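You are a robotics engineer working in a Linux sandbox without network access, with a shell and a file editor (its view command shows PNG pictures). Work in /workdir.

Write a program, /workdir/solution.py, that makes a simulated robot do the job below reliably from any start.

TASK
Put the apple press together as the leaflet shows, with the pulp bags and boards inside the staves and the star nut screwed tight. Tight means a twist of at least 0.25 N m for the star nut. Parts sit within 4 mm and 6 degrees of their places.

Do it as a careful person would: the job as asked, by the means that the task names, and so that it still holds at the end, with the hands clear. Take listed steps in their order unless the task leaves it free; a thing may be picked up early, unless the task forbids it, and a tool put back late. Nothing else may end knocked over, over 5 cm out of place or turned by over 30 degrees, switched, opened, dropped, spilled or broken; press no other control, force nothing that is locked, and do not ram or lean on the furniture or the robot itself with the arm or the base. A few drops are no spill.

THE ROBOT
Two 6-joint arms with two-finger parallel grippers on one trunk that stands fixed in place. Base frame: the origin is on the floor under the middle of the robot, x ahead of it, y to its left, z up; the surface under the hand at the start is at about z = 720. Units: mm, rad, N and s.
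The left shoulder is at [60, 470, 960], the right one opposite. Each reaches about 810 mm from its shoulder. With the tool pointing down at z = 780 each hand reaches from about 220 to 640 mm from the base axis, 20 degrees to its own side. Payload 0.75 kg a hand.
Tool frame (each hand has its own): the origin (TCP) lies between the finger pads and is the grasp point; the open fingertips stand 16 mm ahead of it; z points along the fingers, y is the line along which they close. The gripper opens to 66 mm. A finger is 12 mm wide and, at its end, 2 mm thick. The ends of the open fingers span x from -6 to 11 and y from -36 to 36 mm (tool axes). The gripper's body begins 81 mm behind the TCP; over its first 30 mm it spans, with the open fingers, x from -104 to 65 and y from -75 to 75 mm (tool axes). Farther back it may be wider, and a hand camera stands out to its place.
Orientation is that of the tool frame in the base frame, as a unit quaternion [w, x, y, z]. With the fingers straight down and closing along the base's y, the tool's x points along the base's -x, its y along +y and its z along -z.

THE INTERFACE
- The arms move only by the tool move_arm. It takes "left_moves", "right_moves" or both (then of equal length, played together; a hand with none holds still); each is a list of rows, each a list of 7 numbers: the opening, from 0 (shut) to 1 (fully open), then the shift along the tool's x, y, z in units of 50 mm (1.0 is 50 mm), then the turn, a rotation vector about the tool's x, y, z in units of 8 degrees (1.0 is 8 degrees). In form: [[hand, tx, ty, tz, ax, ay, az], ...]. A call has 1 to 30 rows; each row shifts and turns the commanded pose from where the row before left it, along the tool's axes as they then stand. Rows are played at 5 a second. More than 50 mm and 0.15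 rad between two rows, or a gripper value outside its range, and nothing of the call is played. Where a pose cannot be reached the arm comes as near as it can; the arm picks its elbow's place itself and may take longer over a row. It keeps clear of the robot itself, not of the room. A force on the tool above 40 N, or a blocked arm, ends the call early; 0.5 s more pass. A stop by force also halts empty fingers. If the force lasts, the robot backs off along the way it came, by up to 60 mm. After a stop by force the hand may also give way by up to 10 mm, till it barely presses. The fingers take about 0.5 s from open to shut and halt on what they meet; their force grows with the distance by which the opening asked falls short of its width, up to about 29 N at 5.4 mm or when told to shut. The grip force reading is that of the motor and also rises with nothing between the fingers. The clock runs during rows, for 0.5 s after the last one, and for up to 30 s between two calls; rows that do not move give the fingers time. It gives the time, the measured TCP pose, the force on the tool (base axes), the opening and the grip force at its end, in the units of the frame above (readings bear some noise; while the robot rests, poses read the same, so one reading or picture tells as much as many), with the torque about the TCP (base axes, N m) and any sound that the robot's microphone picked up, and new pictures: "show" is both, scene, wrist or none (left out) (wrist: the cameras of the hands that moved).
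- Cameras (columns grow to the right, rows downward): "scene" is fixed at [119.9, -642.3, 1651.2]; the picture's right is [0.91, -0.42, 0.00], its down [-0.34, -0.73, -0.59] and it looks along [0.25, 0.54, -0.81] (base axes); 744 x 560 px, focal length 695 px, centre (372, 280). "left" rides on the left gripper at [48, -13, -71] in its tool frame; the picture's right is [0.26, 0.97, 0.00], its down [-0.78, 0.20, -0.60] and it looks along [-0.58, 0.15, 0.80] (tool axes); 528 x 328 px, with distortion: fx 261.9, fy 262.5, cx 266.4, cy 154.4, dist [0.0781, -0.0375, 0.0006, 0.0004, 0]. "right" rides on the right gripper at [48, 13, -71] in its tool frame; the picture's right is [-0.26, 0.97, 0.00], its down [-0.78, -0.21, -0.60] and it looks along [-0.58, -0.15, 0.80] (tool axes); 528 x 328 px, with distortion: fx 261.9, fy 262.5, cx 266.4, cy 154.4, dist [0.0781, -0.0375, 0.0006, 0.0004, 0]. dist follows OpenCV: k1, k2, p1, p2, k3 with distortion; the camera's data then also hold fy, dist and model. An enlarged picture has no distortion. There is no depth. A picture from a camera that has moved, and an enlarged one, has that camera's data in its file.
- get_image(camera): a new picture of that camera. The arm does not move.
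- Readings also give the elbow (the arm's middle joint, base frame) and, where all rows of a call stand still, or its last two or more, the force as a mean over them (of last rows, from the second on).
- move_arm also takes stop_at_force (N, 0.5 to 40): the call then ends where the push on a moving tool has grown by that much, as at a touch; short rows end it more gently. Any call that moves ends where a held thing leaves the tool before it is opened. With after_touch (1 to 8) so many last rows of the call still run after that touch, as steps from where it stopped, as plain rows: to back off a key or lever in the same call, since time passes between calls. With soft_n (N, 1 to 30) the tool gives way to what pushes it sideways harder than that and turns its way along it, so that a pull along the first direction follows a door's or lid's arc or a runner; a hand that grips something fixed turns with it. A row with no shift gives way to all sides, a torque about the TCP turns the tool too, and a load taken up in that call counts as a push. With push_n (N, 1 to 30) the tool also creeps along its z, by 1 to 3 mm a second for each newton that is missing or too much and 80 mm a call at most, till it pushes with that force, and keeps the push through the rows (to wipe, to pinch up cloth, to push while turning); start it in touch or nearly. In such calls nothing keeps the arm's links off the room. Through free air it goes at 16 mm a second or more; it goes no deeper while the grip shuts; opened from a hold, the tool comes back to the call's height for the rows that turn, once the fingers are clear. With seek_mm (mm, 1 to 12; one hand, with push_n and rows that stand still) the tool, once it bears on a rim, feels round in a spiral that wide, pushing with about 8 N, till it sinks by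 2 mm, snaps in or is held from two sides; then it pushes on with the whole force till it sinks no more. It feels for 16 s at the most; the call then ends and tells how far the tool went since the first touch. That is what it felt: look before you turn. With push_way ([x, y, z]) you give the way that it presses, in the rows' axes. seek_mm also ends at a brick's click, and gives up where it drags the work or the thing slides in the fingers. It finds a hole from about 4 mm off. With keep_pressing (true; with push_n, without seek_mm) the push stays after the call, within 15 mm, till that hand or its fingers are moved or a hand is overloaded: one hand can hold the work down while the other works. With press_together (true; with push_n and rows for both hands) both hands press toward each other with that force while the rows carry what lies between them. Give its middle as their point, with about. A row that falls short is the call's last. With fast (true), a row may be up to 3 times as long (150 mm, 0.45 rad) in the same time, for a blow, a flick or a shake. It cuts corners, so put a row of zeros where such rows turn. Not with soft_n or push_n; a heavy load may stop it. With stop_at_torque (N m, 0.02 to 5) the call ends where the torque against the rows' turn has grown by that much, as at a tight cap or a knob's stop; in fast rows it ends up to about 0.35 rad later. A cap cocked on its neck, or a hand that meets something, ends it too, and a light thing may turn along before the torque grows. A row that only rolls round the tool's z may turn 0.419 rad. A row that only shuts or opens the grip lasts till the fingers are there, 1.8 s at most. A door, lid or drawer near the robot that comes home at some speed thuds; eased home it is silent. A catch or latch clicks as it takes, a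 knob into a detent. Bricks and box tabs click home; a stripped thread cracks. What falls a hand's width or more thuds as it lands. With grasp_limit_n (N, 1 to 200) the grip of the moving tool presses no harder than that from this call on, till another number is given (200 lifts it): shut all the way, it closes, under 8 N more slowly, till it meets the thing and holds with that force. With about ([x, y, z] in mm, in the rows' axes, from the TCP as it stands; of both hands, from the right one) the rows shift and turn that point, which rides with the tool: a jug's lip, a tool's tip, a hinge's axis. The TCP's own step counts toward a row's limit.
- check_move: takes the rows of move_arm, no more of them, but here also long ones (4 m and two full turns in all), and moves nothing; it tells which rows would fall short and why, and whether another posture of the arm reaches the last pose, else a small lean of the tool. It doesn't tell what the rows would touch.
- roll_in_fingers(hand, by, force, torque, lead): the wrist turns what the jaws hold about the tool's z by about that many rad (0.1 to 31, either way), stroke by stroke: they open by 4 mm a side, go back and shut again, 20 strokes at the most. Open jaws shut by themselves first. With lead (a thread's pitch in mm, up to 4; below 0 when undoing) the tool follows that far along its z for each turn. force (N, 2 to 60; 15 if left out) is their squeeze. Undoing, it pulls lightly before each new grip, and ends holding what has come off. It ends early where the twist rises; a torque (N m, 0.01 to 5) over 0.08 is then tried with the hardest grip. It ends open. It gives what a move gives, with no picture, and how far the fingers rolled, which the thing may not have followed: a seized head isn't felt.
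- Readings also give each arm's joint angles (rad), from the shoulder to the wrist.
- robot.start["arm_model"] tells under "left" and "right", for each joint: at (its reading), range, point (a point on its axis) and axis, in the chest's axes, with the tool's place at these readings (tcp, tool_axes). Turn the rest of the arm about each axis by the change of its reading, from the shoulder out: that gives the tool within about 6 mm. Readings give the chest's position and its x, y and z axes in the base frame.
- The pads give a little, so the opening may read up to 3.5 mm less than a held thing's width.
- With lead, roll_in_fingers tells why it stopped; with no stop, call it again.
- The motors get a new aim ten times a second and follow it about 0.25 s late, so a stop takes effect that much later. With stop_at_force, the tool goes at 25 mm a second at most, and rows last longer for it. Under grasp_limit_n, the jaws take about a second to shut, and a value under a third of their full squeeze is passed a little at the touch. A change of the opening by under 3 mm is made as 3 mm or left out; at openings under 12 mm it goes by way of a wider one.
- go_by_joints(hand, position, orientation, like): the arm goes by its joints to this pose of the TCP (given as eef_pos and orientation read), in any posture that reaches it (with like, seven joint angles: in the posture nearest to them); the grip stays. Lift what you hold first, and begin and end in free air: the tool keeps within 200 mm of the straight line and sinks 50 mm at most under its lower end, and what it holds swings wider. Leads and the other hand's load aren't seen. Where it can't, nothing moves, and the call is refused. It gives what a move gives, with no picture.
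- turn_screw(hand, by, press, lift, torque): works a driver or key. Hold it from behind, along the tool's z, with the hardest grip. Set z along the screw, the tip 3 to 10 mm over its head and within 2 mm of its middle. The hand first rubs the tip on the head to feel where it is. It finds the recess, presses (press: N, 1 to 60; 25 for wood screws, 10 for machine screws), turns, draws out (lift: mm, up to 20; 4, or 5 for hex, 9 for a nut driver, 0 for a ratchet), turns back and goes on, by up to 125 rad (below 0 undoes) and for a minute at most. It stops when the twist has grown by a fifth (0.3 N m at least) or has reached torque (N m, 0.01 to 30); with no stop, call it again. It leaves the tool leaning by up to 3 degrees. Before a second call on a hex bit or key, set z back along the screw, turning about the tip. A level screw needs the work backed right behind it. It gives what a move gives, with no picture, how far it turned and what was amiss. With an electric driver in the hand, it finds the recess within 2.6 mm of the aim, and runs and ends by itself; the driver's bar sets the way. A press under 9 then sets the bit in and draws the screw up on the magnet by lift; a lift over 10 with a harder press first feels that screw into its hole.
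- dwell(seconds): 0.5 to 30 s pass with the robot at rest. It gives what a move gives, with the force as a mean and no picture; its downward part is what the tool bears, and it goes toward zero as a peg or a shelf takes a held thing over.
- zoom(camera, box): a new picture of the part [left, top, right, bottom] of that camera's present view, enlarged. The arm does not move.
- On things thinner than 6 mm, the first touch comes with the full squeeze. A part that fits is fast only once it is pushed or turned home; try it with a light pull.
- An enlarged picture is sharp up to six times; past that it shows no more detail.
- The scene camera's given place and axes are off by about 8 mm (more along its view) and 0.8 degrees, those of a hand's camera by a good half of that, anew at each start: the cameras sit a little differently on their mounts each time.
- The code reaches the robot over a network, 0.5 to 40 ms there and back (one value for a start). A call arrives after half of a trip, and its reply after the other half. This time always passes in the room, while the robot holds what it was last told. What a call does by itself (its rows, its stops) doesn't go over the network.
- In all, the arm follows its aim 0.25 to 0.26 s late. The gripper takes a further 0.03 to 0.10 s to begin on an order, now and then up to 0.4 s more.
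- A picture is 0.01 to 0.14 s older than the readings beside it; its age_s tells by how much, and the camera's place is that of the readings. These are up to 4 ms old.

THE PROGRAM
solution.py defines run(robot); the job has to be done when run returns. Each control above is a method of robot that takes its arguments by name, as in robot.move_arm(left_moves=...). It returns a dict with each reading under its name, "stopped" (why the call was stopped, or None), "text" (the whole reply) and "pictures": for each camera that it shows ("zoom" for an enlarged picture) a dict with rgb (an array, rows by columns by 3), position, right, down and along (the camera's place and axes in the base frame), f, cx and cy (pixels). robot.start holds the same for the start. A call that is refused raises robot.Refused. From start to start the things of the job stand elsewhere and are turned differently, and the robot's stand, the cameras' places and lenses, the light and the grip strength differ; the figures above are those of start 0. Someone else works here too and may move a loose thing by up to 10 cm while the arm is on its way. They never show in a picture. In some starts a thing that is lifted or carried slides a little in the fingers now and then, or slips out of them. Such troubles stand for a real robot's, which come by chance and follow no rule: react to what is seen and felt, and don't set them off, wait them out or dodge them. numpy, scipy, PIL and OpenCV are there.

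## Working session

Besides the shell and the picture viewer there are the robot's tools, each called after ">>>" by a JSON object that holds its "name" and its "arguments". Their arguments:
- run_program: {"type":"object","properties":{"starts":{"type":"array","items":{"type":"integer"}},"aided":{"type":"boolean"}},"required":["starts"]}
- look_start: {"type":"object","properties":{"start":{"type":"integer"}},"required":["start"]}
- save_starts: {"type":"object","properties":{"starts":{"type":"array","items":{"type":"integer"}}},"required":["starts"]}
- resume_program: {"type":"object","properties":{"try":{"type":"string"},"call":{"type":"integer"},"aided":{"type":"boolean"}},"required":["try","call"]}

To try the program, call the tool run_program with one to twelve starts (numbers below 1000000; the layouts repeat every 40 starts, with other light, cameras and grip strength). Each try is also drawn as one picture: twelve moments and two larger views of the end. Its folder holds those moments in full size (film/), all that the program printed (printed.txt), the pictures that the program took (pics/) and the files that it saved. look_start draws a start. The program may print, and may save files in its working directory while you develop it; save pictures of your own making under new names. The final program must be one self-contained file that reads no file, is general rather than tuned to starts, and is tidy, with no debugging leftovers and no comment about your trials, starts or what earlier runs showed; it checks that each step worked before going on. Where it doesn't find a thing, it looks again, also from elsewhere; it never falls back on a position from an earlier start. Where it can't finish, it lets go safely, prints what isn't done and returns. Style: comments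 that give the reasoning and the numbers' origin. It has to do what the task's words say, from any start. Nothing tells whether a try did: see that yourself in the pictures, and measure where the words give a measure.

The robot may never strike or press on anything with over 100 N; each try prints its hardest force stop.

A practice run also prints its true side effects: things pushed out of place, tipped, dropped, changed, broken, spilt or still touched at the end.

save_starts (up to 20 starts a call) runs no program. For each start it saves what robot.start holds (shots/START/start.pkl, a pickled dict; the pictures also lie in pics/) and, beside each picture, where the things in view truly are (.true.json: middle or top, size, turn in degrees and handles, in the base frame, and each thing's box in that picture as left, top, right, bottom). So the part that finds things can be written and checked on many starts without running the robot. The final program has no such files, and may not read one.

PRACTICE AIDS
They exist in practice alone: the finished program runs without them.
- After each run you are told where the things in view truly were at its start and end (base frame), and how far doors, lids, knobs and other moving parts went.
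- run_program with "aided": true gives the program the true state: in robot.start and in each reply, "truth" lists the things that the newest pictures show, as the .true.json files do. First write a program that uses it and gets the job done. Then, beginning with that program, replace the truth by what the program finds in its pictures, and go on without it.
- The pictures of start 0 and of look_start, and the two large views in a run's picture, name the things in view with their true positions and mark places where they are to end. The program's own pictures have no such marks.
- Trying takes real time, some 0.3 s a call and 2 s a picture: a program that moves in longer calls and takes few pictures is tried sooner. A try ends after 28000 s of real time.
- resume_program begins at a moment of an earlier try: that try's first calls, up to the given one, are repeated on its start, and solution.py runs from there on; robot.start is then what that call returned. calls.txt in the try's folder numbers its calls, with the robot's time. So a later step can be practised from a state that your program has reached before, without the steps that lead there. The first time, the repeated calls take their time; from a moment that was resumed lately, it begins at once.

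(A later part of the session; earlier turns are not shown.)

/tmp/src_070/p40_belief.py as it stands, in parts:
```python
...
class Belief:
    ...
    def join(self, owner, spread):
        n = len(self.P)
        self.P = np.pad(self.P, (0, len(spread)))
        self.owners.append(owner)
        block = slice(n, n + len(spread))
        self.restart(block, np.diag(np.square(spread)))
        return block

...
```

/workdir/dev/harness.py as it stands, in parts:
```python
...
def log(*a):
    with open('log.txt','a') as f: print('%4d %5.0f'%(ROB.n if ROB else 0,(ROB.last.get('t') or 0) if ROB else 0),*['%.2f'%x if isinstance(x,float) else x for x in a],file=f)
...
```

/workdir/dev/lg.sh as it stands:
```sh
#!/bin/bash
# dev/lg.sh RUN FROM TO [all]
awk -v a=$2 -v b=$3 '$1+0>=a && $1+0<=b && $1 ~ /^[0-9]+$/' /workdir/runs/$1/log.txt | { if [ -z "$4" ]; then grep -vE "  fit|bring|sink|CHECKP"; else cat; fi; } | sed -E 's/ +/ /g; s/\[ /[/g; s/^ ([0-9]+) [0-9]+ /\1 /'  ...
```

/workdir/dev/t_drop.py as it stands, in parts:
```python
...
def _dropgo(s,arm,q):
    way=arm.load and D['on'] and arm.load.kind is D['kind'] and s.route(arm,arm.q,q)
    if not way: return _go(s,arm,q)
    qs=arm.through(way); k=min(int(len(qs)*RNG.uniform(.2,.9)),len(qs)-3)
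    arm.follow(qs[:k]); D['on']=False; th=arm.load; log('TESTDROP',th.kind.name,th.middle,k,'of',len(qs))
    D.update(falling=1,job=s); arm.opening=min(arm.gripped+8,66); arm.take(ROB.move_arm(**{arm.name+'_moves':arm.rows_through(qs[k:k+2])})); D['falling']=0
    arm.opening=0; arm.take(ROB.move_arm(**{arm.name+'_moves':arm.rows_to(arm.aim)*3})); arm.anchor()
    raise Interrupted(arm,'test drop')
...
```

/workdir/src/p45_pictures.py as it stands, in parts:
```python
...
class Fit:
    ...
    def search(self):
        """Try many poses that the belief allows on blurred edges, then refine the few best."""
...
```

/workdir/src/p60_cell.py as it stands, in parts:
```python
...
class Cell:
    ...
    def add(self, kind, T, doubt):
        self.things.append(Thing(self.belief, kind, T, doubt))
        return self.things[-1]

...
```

```bash
cd /workdir; for n in 30 33 34 37 39 21 24 26 3 12; do echo "== $n"; grep -E "TESTDROP|RESULT|FOUND|left the tool" runs/073_start$n/log.txt | sed -E 's/ +/ /g; s/\[ /[/g; s/^ ?([0-9]+) [0-9]+ /\1 /; s/move_arm stopped in//; s/; the commanded.*//' | cut -c1-110 | awk '{printf "%s%s", $0, (/RESULT/?"\n":" | ")}' | sed -E 's/\.[0-9]+//g; s/TESTDROP/DROP/g'; done
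```

```text
== 30
139 FOUND bag [455 -449 740] lean 90 | 157 FOUND bag [446 -426 740 ] lean 90 | 175 FOUND bag [434 -333 771] lean 179 | 244 FOUND bag [349 -30 740] lean 90 | 244 RESULT bag 232-244 FAIL a bag would not go into its place
257 DROP board [565 -15 892] 7 of 13 | 285 FOUND board [640 40 727] lean 0 | 334 RESULT board 244-334 ok
345 DROP board [411 -302 885] 11 of 41 | 367 FOUND board [411 -301 736] lean 0 | 383 RESULT board 334-383 ok
393 DROP hoop [621 326 845] 6 of 30 | 413 FOUND hoop [616 324 751] lean 0 | 423 STOP  row 20 (left hand): the held thing left the tool | 445 FOUND hoop [576 368 751 ] lean 0 | 445 RESULT hoop 383-445 ok
455 DROP block [529 -91 892] 8 of 26 | 474 FOUND block [534 -89 743 ] lean 0 | 492 RESULT block 445-492 ok
507 DROP washer [462 57 928] 25 of 28 | 539 FOUND washer [442 52 762] lean 14 | 539 RESULT washer 492-539 FAIL a washer would not go into its place
551 DROP nut [555 -114 869. ] 5 of 16 | 576 FOUND nut [591 -177 742] lean 179 | 626 RESULT nut 539-626 ok
== 33
109 STOP  row 8 (right hand): the held thing left the tool | 131 FOUND bag [368 -334 762] lean 0 | 700 DROP hoop [469 288 950] 7 of 23 | 726 FOUND hoop [478 287 751] lean 0 | 738 STOP  row 7 (left hand): the held thing left the tool | 760 FOUND hoop [557 270 749] lean 5 | 784 RESULT hoop 685-784 ok
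796 DROP block [470 56 942 ] 13 of 17 | 868 FOUND block [631 -142 733] lean 0 | 910 RESULT block 784-910 ok
935 FOUND washer [529 -145 734] lean 0 | 946 DROP washer [480 35 910] 11 of 17 | 970 FOUND washer [607 -35. 725] lean 0 | 970 RESULT washer 910-970 FAIL a washer would not go into its place
979 DROP nut [505 -161 940] 12 of 23 | 1062 FOUND nut [769 -276 739] lean 53 | 1062 RESULT nut 970-1062 FAIL a nut would not go into its place
== 34
701 DROP hoop [456 -36 934] 34 of 41 | 728 FOUND hoop [473 98 749] lean 179 | 746 FOUND hoop [500 99 746] lean 176 | 762 FOUND hoop [500 113 746] lean 176 | 780 FOUND hoop [501 134 746] lean 176 | 796 FOUND hoop [498 144 747] lean 176 | 812 FOUND hoop [495 153 746] lean 176 | 812 RESULT hoop 689-812 FAIL a hoop would not go into its place
822 DROP block [412 -137 934] 36 of 47 |  def _logfa(s,th): log('LOST',th.kind.name,centre(th),'held' if th.holder else ''); _fa(s,th); log('FOUND',th. | 933 RESULT block 812-933 FAIL a block was lost
942 DROP washer [439 -186 898] 13 of 22 | 968 FOUND washer [431 -201 725] lean 0 | 986 RESULT washer 933-986 ok
997 DROP nut [497 -296 891] 8 of 19 | 1020 FOUND nut [643 -296 740 ] lean 53 | 1035 RESULT nut 986-1035 ok
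== 37
104 DROP bag [421 -198 907] 6 of 15 | 132 FOUND bag [389 -279 749] lean 89 | 174 RESULT bag 92-174 ok
201 STOP  row 6 (right hand): the held thing left the tool | 221 FOUND washer [421 -350 735] lean 0 | 281 FOUND bag [456 -366 749] lean 90 | 298 FOUND bag [435 -423 749] lean 89 | 315 FOUND bag [412 -413 749] lean 89 | 332 FOUND bag [400 -437 749] lean 90 | 349 FOUND bag [377 -550 740] lean 89 | 367 FOUND bag [376 -474 771] lean 0 | 379 DROP bag [362 -62 923] 24 of 28 | 391 FOUND bag [375 -55 812] lean 11 | 432 RESULT bag 174-432 ok
450 DROP board [527 -231 821] 3 of 13 | 472 FOUND board [534 -223 736] lean 0 | 482 STOP  row 6 (right hand): the held thing left the tool | 503 FOUND board [537 -218 736 ] lean 1 | 535 RESULT board 432-535 ok
548 DROP board [354 -229. 972] 23 of 37 | 572 FOUND board [367 -239 736 ] lean 0 | 599 RESULT board 535-599 ok
610 DROP hoop [541 367 901] 14 of 49 | 630 FOUND hoop [552 381 748] lean 2 | 648 RESULT hoop 599-648 ok
658 DROP block [353 -105 945] 25 of 32 |  def _logfa(s,th): log('LOST',th.kind.name,centre(th),'held' if th.holder else ''); _fa(s,th); log('FOUND',th. | 772 RESULT block 648-772 FAIL a block was lost
783 DROP washer [482 -177 913] 43 of 53 | 805 FOUND washer [473 -159 740] lean 55 | 822 RESULT washer 772-822 ok
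837 DROP nut [344 -4 882] 6 of 18 | 860 FOUND nut [369 33 737] lean 167 | 860 RESULT nut 822-860 FAIL a nut would not go into its place
== 39
972 DROP hoop [577 77 962] 15 of 19 | 1001 FOUND hoop [550 185 747] lean 176 | 1001 RESULT hoop 960-1001 FAIL a hoop would not go into its place
1012 DROP block [582 -50 929] 13 of 17 | 1091 FOUND block [720 -213 747] lean 90 | 1106 RESULT block 1001-1106 ok
1116 DROP washer [552. -57 914] 13 of 19 | 1192 FOUND washer [414 -360 750] lean 90 | 1209 RESULT washer 1106-1209 ok
== 21
677 DROP hoop [505 92 979] 13 of 24 | 704 FOUND hoop [520 79 749] lean 5 | 752 RESULT hoop 665-752 ok
764 DROP block [340 -104 950] 18 of 38 |  def _logfa(s,th): log('LOST',th.kind.name,centre(th),'held' if th.holder else ''); _fa(s,th); log('FOUND',th. | 878 RESULT block 752-878 FAIL a block was lost
891 DROP washer [395 -54 934] 25 of 29 | 919 FOUND washer [399 -74. 858] lean 1 | 938 RESULT washer 878-938 ok
959 FOUND nut [463 -384 742] lean 0 | 969 DROP nut [443 -152 920] 13 of 19 | 992 FOUND nut [469 -122 747 ] lean 87 | 1006 RESULT nut 938-1006 ok
== 24
121 DROP bag [345 -149 879] 4 of 13 | 145 FOUND bag [271 -145 741] lean 89 | 168 FOUND bag [249 -421 772 ] lean 0 | 190 FOUND bag [247 -422 770] lean 1 | 213 FOUND bag [227 -411 766 ] lean 30 | 308 RESULT bag 107-308 ok
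330 FOUND bag [268 -129 740] lean 90 | 330 RESULT bag 308-330 FAIL a bag would not go into its place
341 DROP board [499 -270 880] 13 of 31 | 363 FOUND board [535 -265 733] lean 7 | 401 RESULT board 330-401 ok
413 DROP board [373 -84 912] 33 of 42 | 438 FOUND board [334 -132 755] lean 33 | 456 RESULT board 401-456 ok
467 DROP hoop [539 196 904] 5 of 25 | 491 FOUND hoop [545 188 751] lean 0 | 507 RESULT hoop 456-507 ok
518 DROP block [406 -163 892] 10 of 29 | 539 FOUND block [405 -157 739] lean 12 | 556 RESULT block 507-556 ok
567 DROP washer [518 -330 892] 10 of 21 | 591 FOUND washer [551 -330 725] lean 0 | 606 RESULT washer 556-606 ok
618 DROP nut [537 -259 918] 12 of 21 | 641 FOUND nut [483 -245 749] lean 53 | 658 RESULT nut 606-658 ok
== 26
114 DROP bag [488 58 900] 48 of 58 |  def _logfa(s,th): log('LOST',th.kind.name,centre(th),'held' if th.holder else ''); _fa(s,th); log('FOUND',th. | 230 RESULT bag 99-230 FAIL a bag was lost
241 DROP bag [287 70 881] 39 of 48 |  def _logfa(s,th): log('LOST',th.kind.name,centre(th),'held' if th.holder else ''); _fa(s,th); log('FOUND',th. | 327 RESULT bag 230-327 FAIL a bag was lost
354 FOUND board [591 -183 731] lean 5 | 363 DROP board [520 -32 864] 12 of 19 | 387 FOUND board [454 3 746] lean 85 | 405 RESULT board 327-405 ok
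422 DROP board [524 -212 928] 18 of 41 | 444 FOUND board [523 -212 736] lean 0 | 488 RESULT board 405-488 ok
500 DROP hoop [502 272 869] 5 of 21 | 524 FOUND hoop [503 274 751] lean 0 | 540 RESULT hoop 488-540 ok
551 DROP block [398 -68 868] 4 of 16 | 574 FOUND block [398 -66 743] lean 0 | 590 RESULT block 540-590 ok
615 FOUND washer [339 -211 734] lean 0 | 625 DROP washer [381 -71 926] 13 of 25 | 649 FOUND washer [383 -70 734] lean 0 | 665 RESULT washer 590-665 ok
675 DROP nut [369 -141 912] 9 of 30 | 698 FOUND nut [350 -144 742] lean 0 | 712 RESULT nut 665-712 ok
== 3
699 DROP hoop [609 179 935] 33 of 52 |  def _logfa(s,th): log('LOST',th.kind.name,centre(th),'held' if th.holder else ''); _fa(s,th); log('FOUND',th. | 812 RESULT hoop 681-812 FAIL a hoop was lost
821 DROP block [444 -164 850 ] 13 of 46 | 842 FOUND block [530 -105. 737] lean 10 | 857 RESULT block 812-857 ok
870 DROP washer [443 -260 940. ] 10 of 30 | 894 FOUND washer [443 -259 734] lean 0 | 910 RESULT washer 857-910 ok
925 DROP nut [477 -187 915] 17 of 37 | 950 FOUND nut [448 -215 749] lean 53 | 965 RESULT nut 910-965 ok
== 12
104 DROP bag [425 -424 912] 18 of 38 | 126 FOUND bag [521 -433 750] lean 89 | 160 RESULT bag 91-160 ok
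213 FOUND bag [552 -377 749] lean 90 | 230 FOUND bag [573 -488 749] lean 90 | 249 FOUND bag [561 -466 749] lean 90 | 268 FOUND bag [567 -489 749] lean 90 | 285 FOUND bag [567 -515 749] lean 89 | 303 FOUND bag [565 -626 740] lean 89 | 337 FOUND bag [567 -594 740] lean 90 | 370 FOUND bag [567 -594 740] lean 89 | 404 FOUND bag [567 -593 740] lean 89 | 439 FOUND bag [567 -593 740] lean 90 | 475 FOUND bag [568 -592 740] lean 90 | 510 FOUND bag [568 -592 740] lean 89 | 540 FOUND bag [568 -591 740] lean 90 | 574 FOUND bag [568 -592 740] lean 89 | 608 FOUND bag [568 -592 739] lean 92 | 641 FOUND bag [568 -591 740 ] lean 89 | 659 FOUND bag [566 -616 740] lean 90 | 691 FOUND bag [572 -591 740] lean 89 | 691 RESULT bag 160-691 FAIL a bag would not go into its place
700 DROP board [315 -148 864] 15 of 35 | 720 FOUND board [389 -90 727] lean 0 | 770 RESULT board 691-770 ok
781 DROP board [545 -206 899] 14 of 17 | 805 FOUND board [682 -295 728] lean 0 | 852 RESULT board 770-852 ok
865 DROP hoop [569 48 844] 6 of 10 | 889 FOUND hoop [570 46 751] lean 0 | 907 RESULT hoop 852-907 ok
919 DROP block [492 -229 935] 33 of 51 | 938 FOUND block [466 -298 743] lean 0 | 956 RESULT block 907-956 ok
967 DROP washer [498 -336 921 ] 30 of 49 | 989 FOUND washer [496 -338 735] lean 0 | 1006 RESULT washer 956-1006 ok
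1017 DROP nut [534 -257 925] 15 of 20 | 1040 FOUND nut [589 -259 733] lean 0 | 1056 RESULT nut 1006-1056 ok
```

```bash
cd /workdir; python - <<'EOF'
import glob,re
rows=[]
for f in sorted(glob.glob('runs/*/log.txt')):
    L=open(f).read().splitlines()
    for i,l in enumerate(L):
        if 'left the tool' in l and 'STOP' in l:
            lost=next((x for x in L[i:i+4] if 'LOST' in x),'')
            prev=[x for x in L[:i] if re.search(r' (take|arrive|plan|deliver|enter) ',x)][-1:]
            pl=[x for x in L[:i] if ' plan ' in x][-1:]
            z=re.search(r'\[\s*([-\d.]+)\s+([-\d.]+)\s+([-\d.]+)\s*\]',pl[0]) if pl else None
            rows.append((f.split('/')[1],l.split()[0],re.search(r'row \d+',l).group(0),' '.join(lost.split()[3:]),'| after',prev and ' '.join(prev[0].split()[:3:2]),'| from',z and z.groups()))
seen=set()
for r in rows:
    k=(r[0][3:],r[1])
    if k not in seen: print(*r)
    seen.add(k)
EOF
grep -c "slipped" runs/070_start*/printed.txt runs/069_start*/printed.txt; grep -h -B1 "slipped" runs/070_start*/printed.txt | cut -c1-70
```

```text
034_start0 767 row 7  | after [] | from None
039_start10 922 row 28  | after 787 deliver | from ('372.9', '-467.87', '739.37')
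039_start11 924 row 7 washer [ 349.45 -445.13 776.95] held | after 915 plan | from ('349.45', '-445.86', '734.95')
039_start12 201 row 6 board [ 576.54 -348.81 770.06] held | after 189 plan | from ('578.09', '-348.29', '735.9')
039_start13 838 row 5 block [ 347.11 -304.46 765.33] held | after 829 plan | from ('347.28', '-303.82', '742.67')
039_start5 144 row 5 bag [ 243.49 -198.76 844.14] held | after 140 take | from ('227.88', '-238.1', '772.02')
043_start12 1094 row 8 hoop [455.75 318.08 837.37] held | after 1091 take | from ('435.56', '388.91', '741.9')
043_start3 639 row 6 stave [395.22 307.23 815.69] held | after 629 plan | from ('394.62', '307.7', '789.87')
043_start9 234 row 6 board [ 631.41 -248.36 766.23] held | after 225 plan | from ('627.57', '-248.07', '728.03')
045_start7 119 row 4  | after [] | from None
046_start7 118 row 4  | after [] | from None
066_start12 197 row 7 board [ 576.4 -350.89 772.84] held | after 188 plan | from ('577.54', '-349.', '736.96')
066_start14 216 row 14 board [ 518.27 -388.93 1075.83] held | after 212 take | from ('548.46', '-294.81', '734.16')
066_start15 706 row 7 hoop [440.31 293.38 798.02] held | after 697 plan | from ('442.16', '291.86', '751.44')
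066_start15 764 row 7 block [ 279.13 -272.19 780.03] held | after 754 plan | from ('274.62', '-269.82', '743.29')
066_start3 219 row 8 bag [ 328.44 -149.74 815.48] held | after 206 plan | from ('329.75', '-149.06', '771.59')
066_start3 282 row 6 bag [374.34 23.43 872.96] held | after 278 take | from ('293.85', '50.34', '762.46')
066_start5 134 row 6 bag [ 261. -493.21 807.02] held | after 124 plan | from ('261.05', '-494.16', '771.42')
066_start7 320 row 4 board [524.15 72.63 869.36] held | after 310 plan | from ('487.73', '69.91', '835.36')
073_start30 423 row 20 hoop [574.92 371.23 787.93] held | after 422 take | from ('616.67', '324.26', '751.25')
073_start33 109 row 8 bag [ 355.25 -348.5 805.05] held | after 100 plan | from ('355.2', '-347.73', '762.47')
073_start33 738 row 7 hoop [501.32 274.12 890.07] held | after 735 take | from ('478.01', '287.32', '751.59')
073_start37 201 row 6 washer [ 433.6 -357.24 807.93] held | after 200 take | from ('408.79', '-74.29', '749.91')
073_start37 482 row 6 board [ 534.89 -221.81 771.26] held | after 472 plan | from ('534.36', '-223.12', '736.97')
runs/070_start30/printed.txt:1
runs/070_start31/printed.txt:0
runs/070_start32/printed.txt:0
runs/070_start33/printed.txt:0
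runs/070_start34/printed.txt:1
runs/070_start35/printed.txt:0
runs/070_start36/printed.txt:0
runs/070_start37/printed.txt:1
runs/070_start38/printed.txt:0
runs/070_start39/printed.txt:0
runs/069_start20/printed.txt:0
runs/069_start21/printed.txt:0
runs/069_start22/printed.txt:0
runs/069_start23/printed.txt:0
runs/069_start24/printed.txt:0
runs/069_start25/printed.txt:0
runs/069_start26/printed.txt:0
runs/069_start27/printed.txt:0
runs/069_start28/printed.txt:0
runs/069_start29/printed.txt:0
Making sure again: stopped in row 8 (right hand): the held thing left 
A bag has slipped out of the fingers.
--
Making sure again: a bag is not where it was
A bag has slipped out of the fingers.
--
Making sure again: stopped in row 6 (right hand): the held thing left 
A nut has slipped out of the fingers.
```

```bash
cd /workdir; dev/lg.sh 073_start12 88 420 | grep -vE "candidates|blobs|cover|identify" | cut -c1-170; ls runs/073_start12/ | head -40 | tr '\n' ' '
```

```text
91 confirm ['hoop', 'bag', 'bag', 'block', 'nut', 'washer', 'board', 'board'] false: []
91 pan [490.25 -161.33 822.02] z 720.02 lean 0.02 yaw -88.76
91 leaflet [790.69 -151.74 849.59] z 721.04 lean 0.12 yaw 3.74
91 rack's board [398.68 137.02 734.04] z 729.04 lean 0.05 yaw 2.22
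91 work board [483.03 -414.8 724.27] z 719.77 lean 0.03 yaw -1.19
91 hoop [553.69 85.25 751.42] z 728.92 lean 0.07 yaw 83.42
91 bag [363.78 -343.69 771.46] z 728.91 lean 0.10 yaw -145.68
91 bag [346.3 -536.3 771.54] z 729.08 lean 0.15 yaw 58.84
91 block [484.21 -329.4 743.18] z 728.93 lean 0.15 yaw -0.54
91 nut [474.4 -578.27 733.88] z 719.88 lean 0.09 yaw -1.31
91 washer [481.74 -414.76 734.99] z 728.99 lean 0.10 yaw -0.30
91 board [617.94 -528.02 734.73] z 724.20 lean 9.38 yaw 143.29
91 board [578.66 -349.8 736.93] z 728.88 lean 0.10 yaw -91.54
91 left off [0.79 0.4 -0.44 -3.02 -0.12 -2.34] base [-0.99 -1. 0.07] cast [-0.02 0.01]
91 right off [-0.82 -0.55 0.59 1.67 0. 2.02] base [1.65 1.35 -0.91] cast [-0.04 0.02]
91 MODE early
91 order bag0 bag6
91 plan bag0 right [346.3 -536.3 771.54] -> bag0 [490.24 -161.35 750.02] cost 1.13 tilt 16 w 37.65 way [25. 0.55 45. ]
100 take True width 38.90 of 37.65
104 TESTDROP bag [425.95 -424.73 912.85] 18 of 38
105 SOUND ['heard: thud']
107 LOST bag [452.58 -389.12 918.45] held
107 let go of nothing, width 0.00
126 examine True bag at [521.77 -433.97 750.32] -> [521.19 -433.75 750.68] up [0.35 -0.94 0. ]
126 FOUND bag [521.19 -433.75 750.68] lean 89.76
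126 plan bag0 right [363.78 -343.69 771.46] -> bag0 [489.45 -162. 749.88] cost 6.77 tilt 16 w 37.65 way [25. 0.6 45. ]
137 take True width 38.90 of 37.65
149 arrive True off [-0.1 0.77 24.75] [0.22 -0.1 0.19] grasp off 1.7 mm 1.0 deg
150 enter True off [0.43 0.85 8.3 ] [0.06 -0.11 -0.12] F [0.3 0.8 -0.7]
156 deliver True off [-1.18 1.31 -0.4 ] [0.19 0.41 -0.18]
160 FILLED bag0 misfit 1.5 mm 0.1 deg truth-belief (array([1.16, -1.77, -0.5 ]), 0.0, 0)
160 RESULT bag 91-160 ok
171 take True width 42.80 of 44.00
190 take True width 42.80 of 44.00
206 make True right bag cost 0.24 w 44.00 end [557.02 -374.6 751.49] lean 89.76 axis [-0.27 -0.96 0. ] F [6.3 0. -3.6]
206 LOST bag [557.02 -374.6 751.49] 
213 examine True bag at [557.02 -374.6 751.49] -> [552.63 -377.81 749.43] up [0. -1. -0.]
213 FOUND bag [552.63 -377.81 749.43] lean 90.08
223 make True right bag cost 0.06 w 44.00 end [571.56 -492.04 749.56] lean 90.08 axis [-0.59 0.81 -0. ] F [3. 0.2 -3.2]
223 LOST bag [571.56 -492.04 749.56] 
230 examine True bag at [571.56 -492.04 749.56] -> [573.82 -488.69 749.56] up [0. -1. -0.]
230 FOUND bag [573.82 -488.69 749.56] lean 90.00
242 make True right bag cost 0.01 w 44.00 end [559.57 -462.37 749.5 ] lean 90.00 axis [-0.37 0.93 -0. ] F [2.5 -0.3 -3. ]
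242 LOST bag [559.57 -462.37 749.5 ] 
249 examine True bag at [559.57 -462.37 749.5 ] -> [561.05 -466.71 749.44] up [-0. -1. -0.]
249 FOUND bag [561.05 -466.71 749.44] lean 90.14
261 make True right bag cost 0.14 w 44.00 end [569.32 -495.48 749.61] lean 90.14 axis [-0.16 0.99 -0. ] F [1.6 0.1 -3.7]
261 LOST bag [569.32 -495.48 749.61] 
268 examine True bag at [569.32 -495.48 749.61] -> [567.09 -489.63 749.52] up [0. -1. -0.]
268 FOUND bag [567.09 -489.63 749.52] lean 90.02
278 make True right bag cost 0.14 w 44.00 end [569.3 -519.48 749.52] lean 90.02 axis [-0.04 -1. -0. ] F [1.7 0. -3.3]
278 LOST bag [569.3 -519.48 749.52] 
285 examine True bag at [569.3 -519.48 749.52] -> [567.94 -515.09 749.46] up [-0. -1. 0.]
285 FOUND bag [567.94 -515.09 749.46] lean 89.91
296 make True right bag cost 0.14 w 44.00 end [565.06 -635.05 740.57] lean 89.91 axis [0.02 1. 0. ] F [0.8 -0.3 -4.2]
296 LOST bag [565.06 -635.05 740.57] 
303 examine True bag at [565.06 -635.05 740.57] -> [565.95 -626.41 740.44] up [0. -1. 0.]
303 FOUND bag [565.95 -626.41 740.44] lean 89.91
316 make True right bag cost 1.65 w 20.00 end [567.76 -540.02 771.5 ] lean 0.09 axis [0. 0. 1.] F [0.6 -0.9 -3.4]
316 LOST bag [567.76 -540.02 771.5 ] 
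323 examine False bag at [567.76 -540.02 771.5 ] -> [570.75 -555.43 750.15] up [0.06 -0.99 -0.12]
337 examine True bag at [566.17 -595.39 741.57] -> [567.38 -594.56 740.52] up [0. -1. -0.]
337 FOUND bag [567.38 -594.56 740.52] lean 90.25
347 make True right bag cost 2.21 w 20.00 end [568.52 -539.92 771.5 ] lean 179.75 axis [-0. -0. -1.] F [2.1 -1.2 -3.2]
347 LOST bag [568.52 -539.92 771.5 ] 
354 examine False bag at [568.52 -539.92 771.5 ] -> [567.9 -582.44 745.72] up [0.68 -0.73 0.01]
370 examine True bag at [566.62 -593.92 741.17] -> [567.64 -594.52 740.52] up [0. -1. 0.]
370 FOUND bag [567.64 -594.52 740.52] lean 89.85
381 make True right bag cost 2.25 w 20.00 end [568.78 -540. 771.5 ] lean 179.85 axis [0. 0. -1.] F [1.7 0.1 -4. ]
381 LOST bag [568.78 -540. 771.5 ] 
388 examine False bag at [568.78 -540. 771.5 ] -> [573.03 -579.87 741.88] up [-0.31 -0.95 -0. ]
404 examine True bag at [568.11 -592.93 740.66] -> [567.74 -593.55 740.47] up [-0. -1. 0.]
404 FOUND bag [567.74 -593.55 740.47] lean 89.82
416 make True right bag cost 2.22 w 20.00 end [568.86 -539.98 771.5 ] lean 0.18 axis [0. 0. 1.] F [0.7 -0.2 -2.7]
416 LOST bag [568.86 -539.98 771.5 ] 
calls.txt ck_1040.pkl ck_126.pkl ck_160.pkl ck_213.pkl ck_230.pkl ck_249.pkl ck_268.pkl ck_285.pkl ck_303.pkl ck_337.pkl ck_370.pkl ck_404.pkl ck_439.pkl ck_475.pkl ck_510.pkl ck_540.pkl ck_574.pkl ck_608.pkl ck_641.pkl ck_659.pkl ck_691.pkl ck_720.pkl ck_805.pkl ck_889.pkl ck_91.pkl ck_938.pkl ck_989.pkl dbg film film.png log.txt pics printed.txt solution.py 
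```

```bash
cd /workdir; dev/lg.sh 073_start24 107 332 | grep -vE "candidates|blobs|cover|identify|Trace|File| off \[.*base" | cut -c1-170; echo; dev/lg.sh 073_start26 99 330 | grep -vE "candidates|cover|Trace|File| off \[.*base" | cut -c1-170
```

```text
107 confirm ['board'] false: []
107 pan [427.02 -39.22 822.04] z 720.04 lean 0.07 yaw -101.04
107 leaflet [725.11 -65.39 849.86] z 721.33 lean 0.20 yaw 5.49
107 rack's board [337.28 269.52 733.36] z 728.36 lean 0.03 yaw 0.03
107 work board [387.25 -307.3 724.3 ] z 719.80 lean 0.06 yaw 0.28
107 hoop [516.42 281.31 751.31] z 728.81 lean 0.15 yaw 18.69
107 bag [301.41 -217.56 771.46] z 728.94 lean 0.05 yaw 76.64
107 bag [250.78 -419.15 771.46] z 729.05 lean 0.20 yaw 40.44
107 block [384.49 -223.12 743.08] z 728.83 lean 0.03 yaw 0.13
107 nut [410.42 -381.51 742.74] z 728.74 lean 0.09 yaw 3.04
107 washer [385.85 -308.69 734.93] z 728.93 lean 0.08 yaw -0.81
107 board [504.25 -375.42 736.85] z 728.86 lean 0.02 yaw 55.71
107 board [479.57 -240.77 736.88] z 728.76 lean 0.23 yaw -89.78
107 MODE early
107 order bag6 bag0
107 plan bag6 right [301.41 -217.56 771.46] -> bag6 [426.94 -39.21 750.04] cost 1.17 tilt 16 w 37.65 way [-24.49 4.78 45.03]
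116 take True width 39.10 of 37.65
121 TESTDROP bag [345.45 -149.49 879.91] 4 of 13
124 LOST bag [359.16 -118. 917.87] held
124 let go of nothing, width 0.00
145 examine True bag at [271.61 -144.48 742.25] -> [271.33 -145.62 741.74] up [0.3 -0.95 0. ]
145 FOUND bag [271.33 -145.62 741.74] lean 89.83
145 plan bag6 right [250.78 -419.15 771.46] -> bag6 [426.08 -39.78 750.02] cost 8.00 tilt 16 w 39.28 way [-24.47 4.83 45.03]
160 let go of nothing, width 0.00
162 LOST bag [250.22 -420.03 771.62] 
168 examine True bag at [250.22 -420.03 771.62] -> [249.53 -421.37 772.2 ] up [0. 0.01 1. ]
168 FOUND bag [249.53 -421.37 772.2 ] lean 0.64
168 plan bag6 right [249.53 -421.37 772.2 ] -> bag6 [426.38 -38.82 750.02] cost 8.29 tilt 16 w 39.28 way [-24.48 4.81 45.03]
182 let go of nothing, width 0.00
184 LOST bag [250.11 -422.3 772.25] 
190 examine True bag at [250.11 -422.3 772.25] -> [247.46 -422.35 770.84] up [0.03 0. 1. ]
190 FOUND bag [247.46 -422.35 770.84] lean 1.94
190 plan bag6 right [247.46 -422.35 770.84] -> station [452.87 -532.82 720. ] cost 5.54 tilt 40 w 41.00 way [0. 0. 36.]
198 STOP move_arm stopped in row 7 (right hand): the force on the tool passed its limit at 40 N (the readings are from after the stop); the commanded pose is now the meas
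199 let go of nothing, width 55.80
201 plan bag6 right [249.04 -420.96 772.79] -> station [402.99 -547.49 720. ] cost 5.27 tilt 8 w 41.00 way [0. 0. 36.]
207 LOST bag [249.04 -420.96 772.79] 
213 examine True bag at [249.04 -420.96 772.79] -> [227.36 -411.92 766.2 ] up [0.23 -0.45 0.86]
213 FOUND bag [227.36 -411.92 766.2 ] lean 30.65
213 plan bag6 right [227.36 -411.92 766.2 ] -> station [416.65 -578.48 720. ] cost 1.64 tilt 64 w 41.00 way [0. 0. 36.]
228 take True width 41.10 of 41.00
233 arrive False off [-2.52 12.02 32.78] [2.53 -2.08 -0.64] grasp off 9.5 mm 3.1 deg
233 deliver False off [-2.52 12.02 32.78] [2.53 -2.08 -0.64]
233 plan bag6 right held -> station [287.16 -398.72 729. ] cost 1.47 tilt 65 w 42.10 way [0. 0. 36.]
248 arrive False off [-27.57 -18.31 57.15] [-1.71 1.98 3.49] grasp off 1.4 mm 0.9 deg
248 deliver False off [-27.57 -18.31 57.15] [-1.71 1.98 3.49]
248 plan bag6 right held -> station [269.35 -386.54 729. ] cost 1.78 tilt 66 w 42.10 way [0. 0. 36.]
260 arrive True off [-3.14 -0.37 5.37] [-0.07 -0.09 0.72] grasp off 0.5 mm 0.1 deg
265 deliver True off [-2.99 -1.9 -0.99] [0.02 -0.3 0.94]
267 plan bag6 right [297.09 -384.72 771.5 ] -> bag6 [426.23 -38.96 749.97] cost 1.13 tilt 16 w 37.65 way [-24.48 4.79 45.03]
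280 take True width 39.40 of 37.65
296 arrive True off [0.62 0.39 23.35] [-0.07 0.15 0.19] grasp off 1.5 mm 1.6 deg
297 enter True off [0.35 1.66 6.92] [0. 0.34 0.46] F [0.9 1. -0.7]
303 deliver True off [-0.42 1.01 -1.11] [0.09 0.38 0.13]
308 FILLED bag6 misfit 0.8 mm 0.6 deg truth-belief None
308 RESULT bag 107-308 ok
323 make True right bag cost 0.14 w 14.00 end [262.58 -119.03 741.74] lean 89.83 axis [0.95 0.31 0. ] F [3.1 2.4 -2.9]
323 LOST bag [262.58 -119.03 741.74] 
330 examine True bag at [262.58 -119.03 741.74] -> [268.13 -129.67 740.37] up [0.01 -1. -0.01]
330 FOUND bag [268.13 -129.67 740.37] lean 90.39
330 RESULT bag 308-330 FAIL a bag would not go into its place
330 order board0 board6
330 plan board0 right [504.25 -375.42 736.85] -> board0 [426.54 -38.99 835.01] cost 1.39 tilt 16 w 40.79 way [24.58 -4.79 26.96]

99 confirm ['hoop', 'bag', 'bag', 'block', 'nut', 'washer', 'board', 'board'] false: []
99 pan [403.08 113.61 822.05] z 720.05 lean 0.03 yaw 78.21
99 leaflet [725.63 132.21 849.31] z 720.76 lean 0.13 yaw -0.03
99 rack's board [351.93 384.28 733.2 ] z 728.20 lean 0.13 yaw 4.97
99 work board [426.27 -158.35 724.21] z 719.71 lean 0.07 yaw -0.98
99 hoop [537.95 360.3 751.41] z 728.91 lean 0.08 yaw -8.03
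99 bag [441.96 -394.97 762.36] z 719.74 lean 0.23 yaw 155.42
99 bag [317.45 -55.99 771.48] z 728.98 lean 0.06 yaw 177.83
99 block [441.97 -78.71 743.1 ] z 728.85 lean 0.09 yaw -2.22
99 nut [448.48 -238.54 742.64] z 728.64 lean 0.12 yaw 16.06
99 washer [335.43 -131.47 734.91] z 728.91 lean 0.06 yaw -1.83
99 board [568.44 -257.42 732.92] z 724.78 lean 8.58 yaw 179.58
99 board [520.7 -93.74 736.83] z 728.82 lean 0.05 yaw -90.79
99 MODE early
99 order bag6 bag0
99 plan bag6 right [441.96 -394.97 762.36] -> bag6 [403.05 113.61 750.05] cost 1.41 tilt 32 w 37.65 way [24.5 -5.11 44.99]
109 take True width 38.90 of 37.65
114 TESTDROP bag [488.21 58.6 900.89] 48 of 58
115 SOUND ['heard: thud']
117 LOST bag [479.58 81.87 911.87] held
117 let go of nothing, width 0.00
132 blobs bag [array([540., -58., 768.]), array([490., -38., 838.]), array([570., 2., 818.])]
138 identify 0.83 bag
138 examine False bag at [539.58 -58.13 768. ] -> [541.31 -45.35 749.52] up [-0. 1. -0.]
144 identify 0.43 bag
144 examine False bag at [489.58 -38.13 838. ] -> [506.42 -60.48 811.87] up [-0.91 0.19 0.36]
150 identify 0.60 bag
150 examine False bag at [569.58 1.87 818. ] -> [541.61 -25.6 795.38] up [-0.94 0.1 0.32]
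182 blobs bag [array([550., -70., 738.]), array([740., -490., 898.]), array([520., 0., 788.])]
188 identify 0.79 bag
188 examine False bag at [550. -70. 738.] -> [545.76 -44.85 749.73] up [0. 1. -0.]
194 identify -0.84 bag
194 examine False bag at [740. -490. 898.] -> [740.77 -492.56 897.29] up [0.09 -0.08 0.99]
200 identify 0.62 bag
200 examine False bag at [520. 0. 788.] -> [523.3 -29.81 778.4 ] up [0.83 0.55 0.01]
212 blobs bag [array([530., -38., 748.]), array([520., 12., 818.]), array([610., -58., 728.])]
218 identify 0.74 bag
218 examine False bag at [529.58 -38.13 748. ] -> [539.93 -51.18 749.29] up [-0. -1. 0.01]
224 identify 0.53 bag
224 examine False bag at [519.58 11.87 818. ] -> [530.41 -13.78 793.22] up [0.82 0.56 0.12]
230 identify -2.10 bag
230 examine False bag at [609.58 -58.13 728. ] -> [583.75 -35.01 743.59] up [0.74 0.67 0.09]
230 RESULT bag 99-230 FAIL a bag was lost
230 plan bag0 left [317.45 -55.99 771.48] -> bag0 [403.25 113.11 750.12] cost 1.13 tilt 16 w 37.65 way [-24.44 5.12 45.02]
239 take True width 39.70 of 37.65
241 TESTDROP bag [287.32 70.44 881.35] 39 of 48
243 SOUND ['heard: thud']
244 LOST bag [304.76 81.35 870.88] held
244 let go of nothing, width 0.00
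259 blobs bag []
291 blobs bag [array([570., -70., 738.]), array([510., -40., 788.]), array([710., -530., 828.])]
297 identify 0.71 bag
297 examine False bag at [570. -70. 738.] -> [540.91 -49.76 764.83] up [-0.01 1. 0.01]
303 identify 0.72 bag
303 examine False bag at [510. -40. 788.] -> [536.38 -59.06 767.46] up [-0.43 -0.9 0.05]
309 identify -0.78 bag
309 examine False bag at [710. -530. 828.] -> [704.8 -541.96 829.16] up [0.04 -0.03 1. ]
321 blobs bag [array([440., -59., 858.])]
327 identify -0.47 bag
327 examine False bag at [440. -58.65 858. ] -> [470.32 -75.42 869.81] up [-0.74 -0.66 0.12]
327 RESULT bag 230-327 FAIL a bag was lost
327 order board6 board0
327 plan board6 right [520.7 -93.74 736.83] -> board6 [403.46 113.43 835.12] cost 1.76 tilt 32 w 40.79 way [24.48 -5.14 26.98]
```

View /workdir/runs/073_start26/film.png

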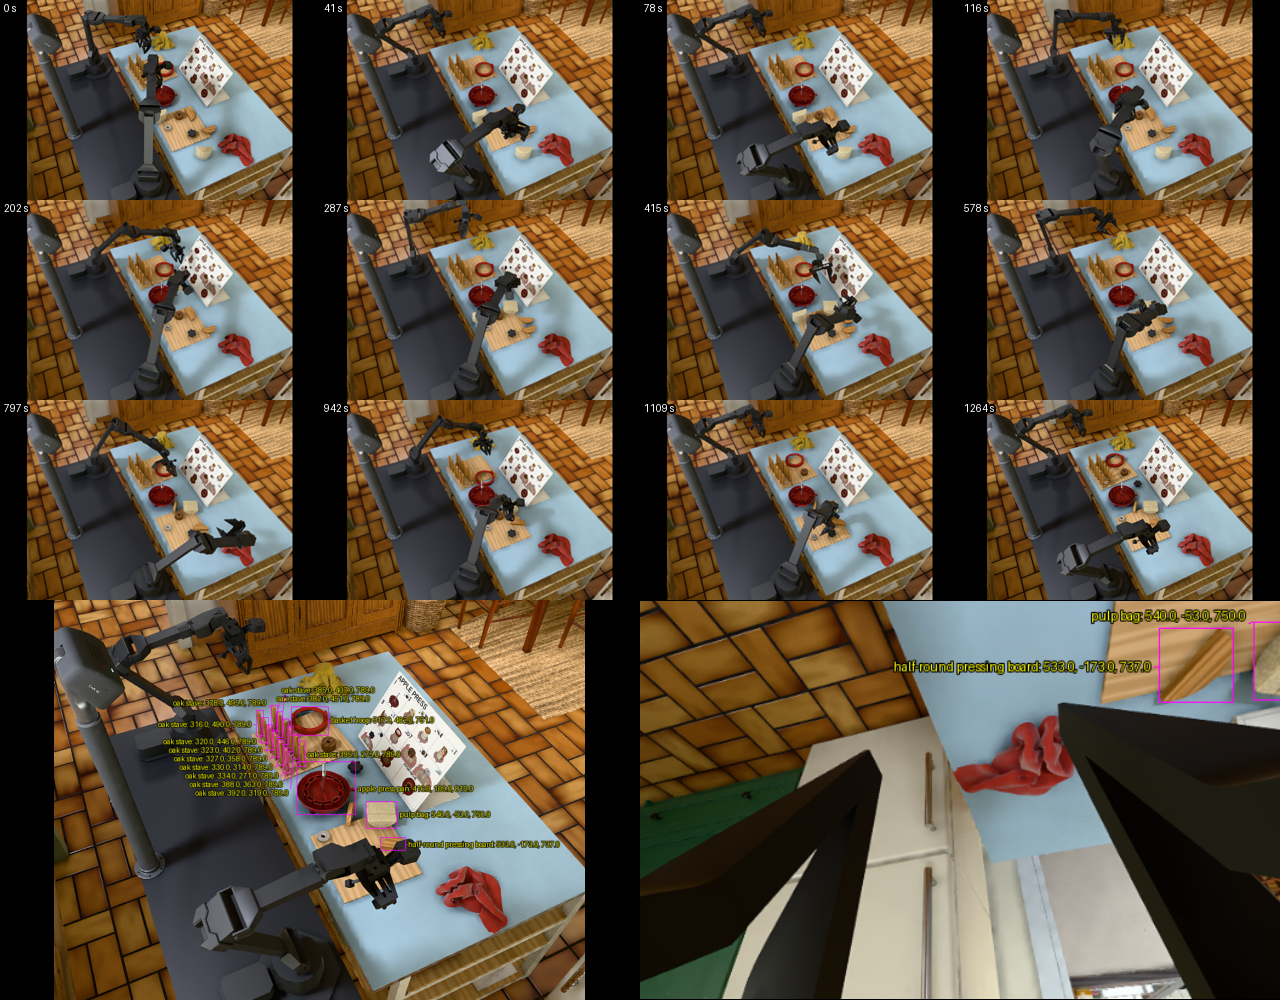

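```bash
cd /workdir; dev/lg.sh 073_start21 700 800 | grep -vE "candidates|cover|Trace|File" | cut -c1-170; echo; dev/lg.sh 073_start34 812 935 | grep -vE "candidates|cover|Trace|File" | cut -c1-150; echo;  dev/lg.sh 073_start3 699 813 | grep -vE "cover|Trace|File" | cut -c1-150; python - <<'EOF'
from PIL import Image
ims=[Image.open(f'/workdir/runs/073_start{n}/film.png').crop((50,600,590,1000)).resize((810,600)) for n in (21,34,3,33)]
M=Image.new('RGB',(1620,1200))
for k,i in enumerate(ims): M.paste(i,(k%2*810,k//2*600))
M.save('/tmp/v.png')
EOF
ls runs/073_start21/film
```

```text
704 identify 1.51 hoop
704 examine True hoop at [520.33 79.54 748.65] -> [520.57 79.99 749.58] up [0.07 -0.06 1. ]
704 FOUND hoop [520.57 79.99 749.58] lean 5.11
704 plan hoop0 left [520.57 79.99 749.58] -> hoop0 [396.09 -35.44 852.27] cost 0.38 tilt 0 w 7.00 way [-0.02 -0.07 68. ]
714 take True width 7.40 of 7.00
730 arrive False off [2.45 1.73 65.49] [0.33 -0.51 -0.24] grasp off 1.9 mm 1.0 deg
730 deliver False off [2.45 1.73 65.49] [0.33 -0.51 -0.24]
730 plan hoop0 left held -> hoop0 [396.11 -35.49 852.26] cost 0.83 tilt 1 w 8.40 way [-0.02 -0.07 68. ]
742 arrive True off [0.87 0.49 21.36] [0.3 -0.33 0.12] grasp off 0.6 mm 0.2 deg
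743 enter True off [-0.53 -0.41 9.18] [0.11 -0.03 0.12] F [0.9 -1. 1.1]
748 deliver True off [-1.76 -1.53 1.78] [-0.17 0.17 0.19]
752 FILLED hoop0 misfit 1.7 mm 0.4 deg truth-belief (array([-0.24, -0.39, -0.5 ]), 180.0, 0)
752 RESULT hoop 665-752 ok
752 order block0
752 plan block0 right [364.64 -203.79 743.1 ] -> block0 [396.07 -35.53 851.28] cost 0.02 tilt 8 w 56.00 way [-0.02 -0.08 81. ]
760 take True width 54.50 of 56.00
764 TESTDROP block [340.98 -104.52 950.56] 18 of 38
766 SOUND ['heard: thud, thud']
767 LOST block [347.88 -96.83 950.81] held
767 let go of nothing, width 0.00
784 blobs block [array([378., -37., 868.]), array([418., -7., 858.]), array([328., -7., 828.])]
790 identify 0.59 block
790 examine False block at [377.88 -36.83 868. ] -> [396. -19.81 884.88] up [-0.03 0.99 0.13]
796 identify 0.53 block
796 examine False block at [417.88 -6.83 858. ] -> [413.2 -18.66 871.59] up [0.16 0.16 0.97]
798 examine False block at [327.88 -6.83 828. ] -> [327.88 -6.83 828. ] up [0. 0. 1.]

812 identify 1.36 hoop
812 examine True hoop at [476.57 162.37 747.06] -> [495.1 153.56 746.31] up [-0.06 -0.01 -1. ]
812 FOUND hoop [495.1 153.56 746.31] lean 176.36
812 RESULT hoop 689-812 FAIL a hoop would not go into its place
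812 order block0
812 plan block0 right [359.14 -250.98 743.13] -> block0 [407.66 -88.66 851.17] cost 0.00 tilt 0 w 56.00 way [-0.18 -0.06 81. ]
820 take True width 53.20 of 56.00
822 TESTDROP block [412.13 -137.1 934.53] 36 of 47
825 LOST block [411.85 -126.17 937.69] held
825 let go of nothing, width 0.00
841 blobs block [array([422., -136., 858.]), array([392., -126., 898.]), array([412., -96., 808.])]
847 identify 0.57 block
847 examine False block at [421.85 -136.17 858. ] -> [408.35 -128. 874.21] up [-0.28 -0.33 0.9 ]
853 identify 0.52 block
853 examine False block at [391.85 -126.17 898. ] -> [407.61 -127.82 874.04] up [-0.26 -0.34 0.9 ]
855 examine False block at [411.85 -96.17 808. ] -> [411.85 -96.17 808. ] up [0. 0. 1.]
889 blobs block [array([460., 140., 738.]), array([450., 140., 788.]), array([770., 140., 888.])]
895 identify 0.40 block
895 examine False block at [460. 140. 738.] -> [463.08 148.69 761.11] up [0.25 0.81 0.53]
901 identify 0.49 block
901 examine False block at [450. 140. 788.] -> [448.37 152.68 759.29] up [0.2 0.91 0.37]
903 examine False block at [770. 140. 888.] -> [770. 140. 888.] up [0. 0. 1.]
919 blobs block [array([412., -136., 888.]), array([402., -136., 828.]), array([402., -106., 758.])]
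925 identify 0.61 block
925 examine False block at [411.85 -136.17 888. ] -> [407.12 -126.88 875.02] up [0.01 -0.33 0.94]
931 identify -0.30 block
931 examine False block at [401.85 -136.17 828. ] -> [393.16 -109.59 798.09] up [-0.08 -0.17 0.98]
933 examine False block at [401.85 -106.17 758. ] -> [401.85 -106.17 758. ] up [0. 0. 1.]
933 RESULT block 812-933 FAIL a block was lost
933 order washer0
933 plan washer0 right [391.11 -335.77 735. ] -> washer0 [407.56 -88.76 879.72] cost 0.46 tilt 0 w 42.00 way [-0.12 -0.04 52.5 ]

699 TESTDROP hoop [609.42 179.81 935.63] 33 of 52
700 SOUND ['heard: thud']
702 LOST hoop [605.68 153.89 941.61] held
702 let go of nothing, width 0.00
715 candidates hoop 0.66 (602,158) l4 | 0.52 (604,158) l4 | 0.19 (599,178) l2 | 0.04 (597,87) l2
715 blobs hoop [array([556., 184., 728.]), array([506., 174., 808.]), array([506., 204., 898.])]
721 identify -0.71 hoop
721 examine False hoop at [555.68 183.89 728. ] -> [594.73 158.81 754.82] up [-0.38 -0.17 0.91]
727 identify 0.44 hoop
727 examine False hoop at [505.68 173.89 808. ] -> [516.07 165.63 834.29] up [-0.93 -0.06 0.35]
733 identify -0.72 hoop
733 examine False hoop at [505.68 203.89 898. ] -> [507.96 205.36 898.57] up [0.02 0.08 1. ]
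766 candidates hoop 0.60 (601,158) l4 | 0.24 (598,182) l3 | 0.07 (657,-518) l6 | 0.04 (672,-537) l4
766 blobs hoop [array([690., -550., 748.]), array([640., -580., 818.]), array([650., -630., 728.])]
772 identify -0.50 hoop
772 examine False hoop at [690. -550. 748.] -> [682.78 -544.13 742.43] up [0. 0. 1.]
778 identify 0.52 hoop
778 examine False hoop at [640. -580. 818.] -> [653.02 -604.5 790.95] up [0.12 -0.95 -0.29]
784 identify -1.15 hoop
784 examine False hoop at [650. -630. 728.] -> [645.85 -622.55 727.97] up [-0.02 -0.05 1. ]
794 candidates hoop 0.70 (601,158) l4 | 0.54 (603,158) l3 | 0.03 (595,38) l4 | 0.01 (475,149) l2
794 blobs hoop [array([576., 204., 738.]), array([656., 164., 758.]), array([556., 114., 738.])]
800 identify -0.29 hoop
800 examine False hoop at [575.68 203.89 738. ] -> [601.59 158.15 751.41] up [0.01 -0.02 1. ]
806 identify -0.46 hoop
806 examine False hoop at [655.68 163.89 758. ] -> [602.62 158.35 751.31] up [-0.01 -0.02 1. ]
812 identify -0.53 hoop
812 examine False hoop at [555.68 113.89 738. ] -> [593.48 147.5 740.96] up [0.02 0.05 1. ]
812 RESULT hoop 681-812 FAIL a hoop was lost
812 order block0
812 plan block0 right [429.87 -179.22 743.18] -> block0 [479.02 23.32 851.15] cost 0.31 tilt 32 w 56.00 way [0.04 -0.15 81. ]
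00_0s.png
01_58s.png
02_106s.png
03_185s.png
04_283s.png
05_410s.png
06_562s.png
07_681s.png
08_796s.png
09_907s.png
10_1125s.png
11_1333s.png
```

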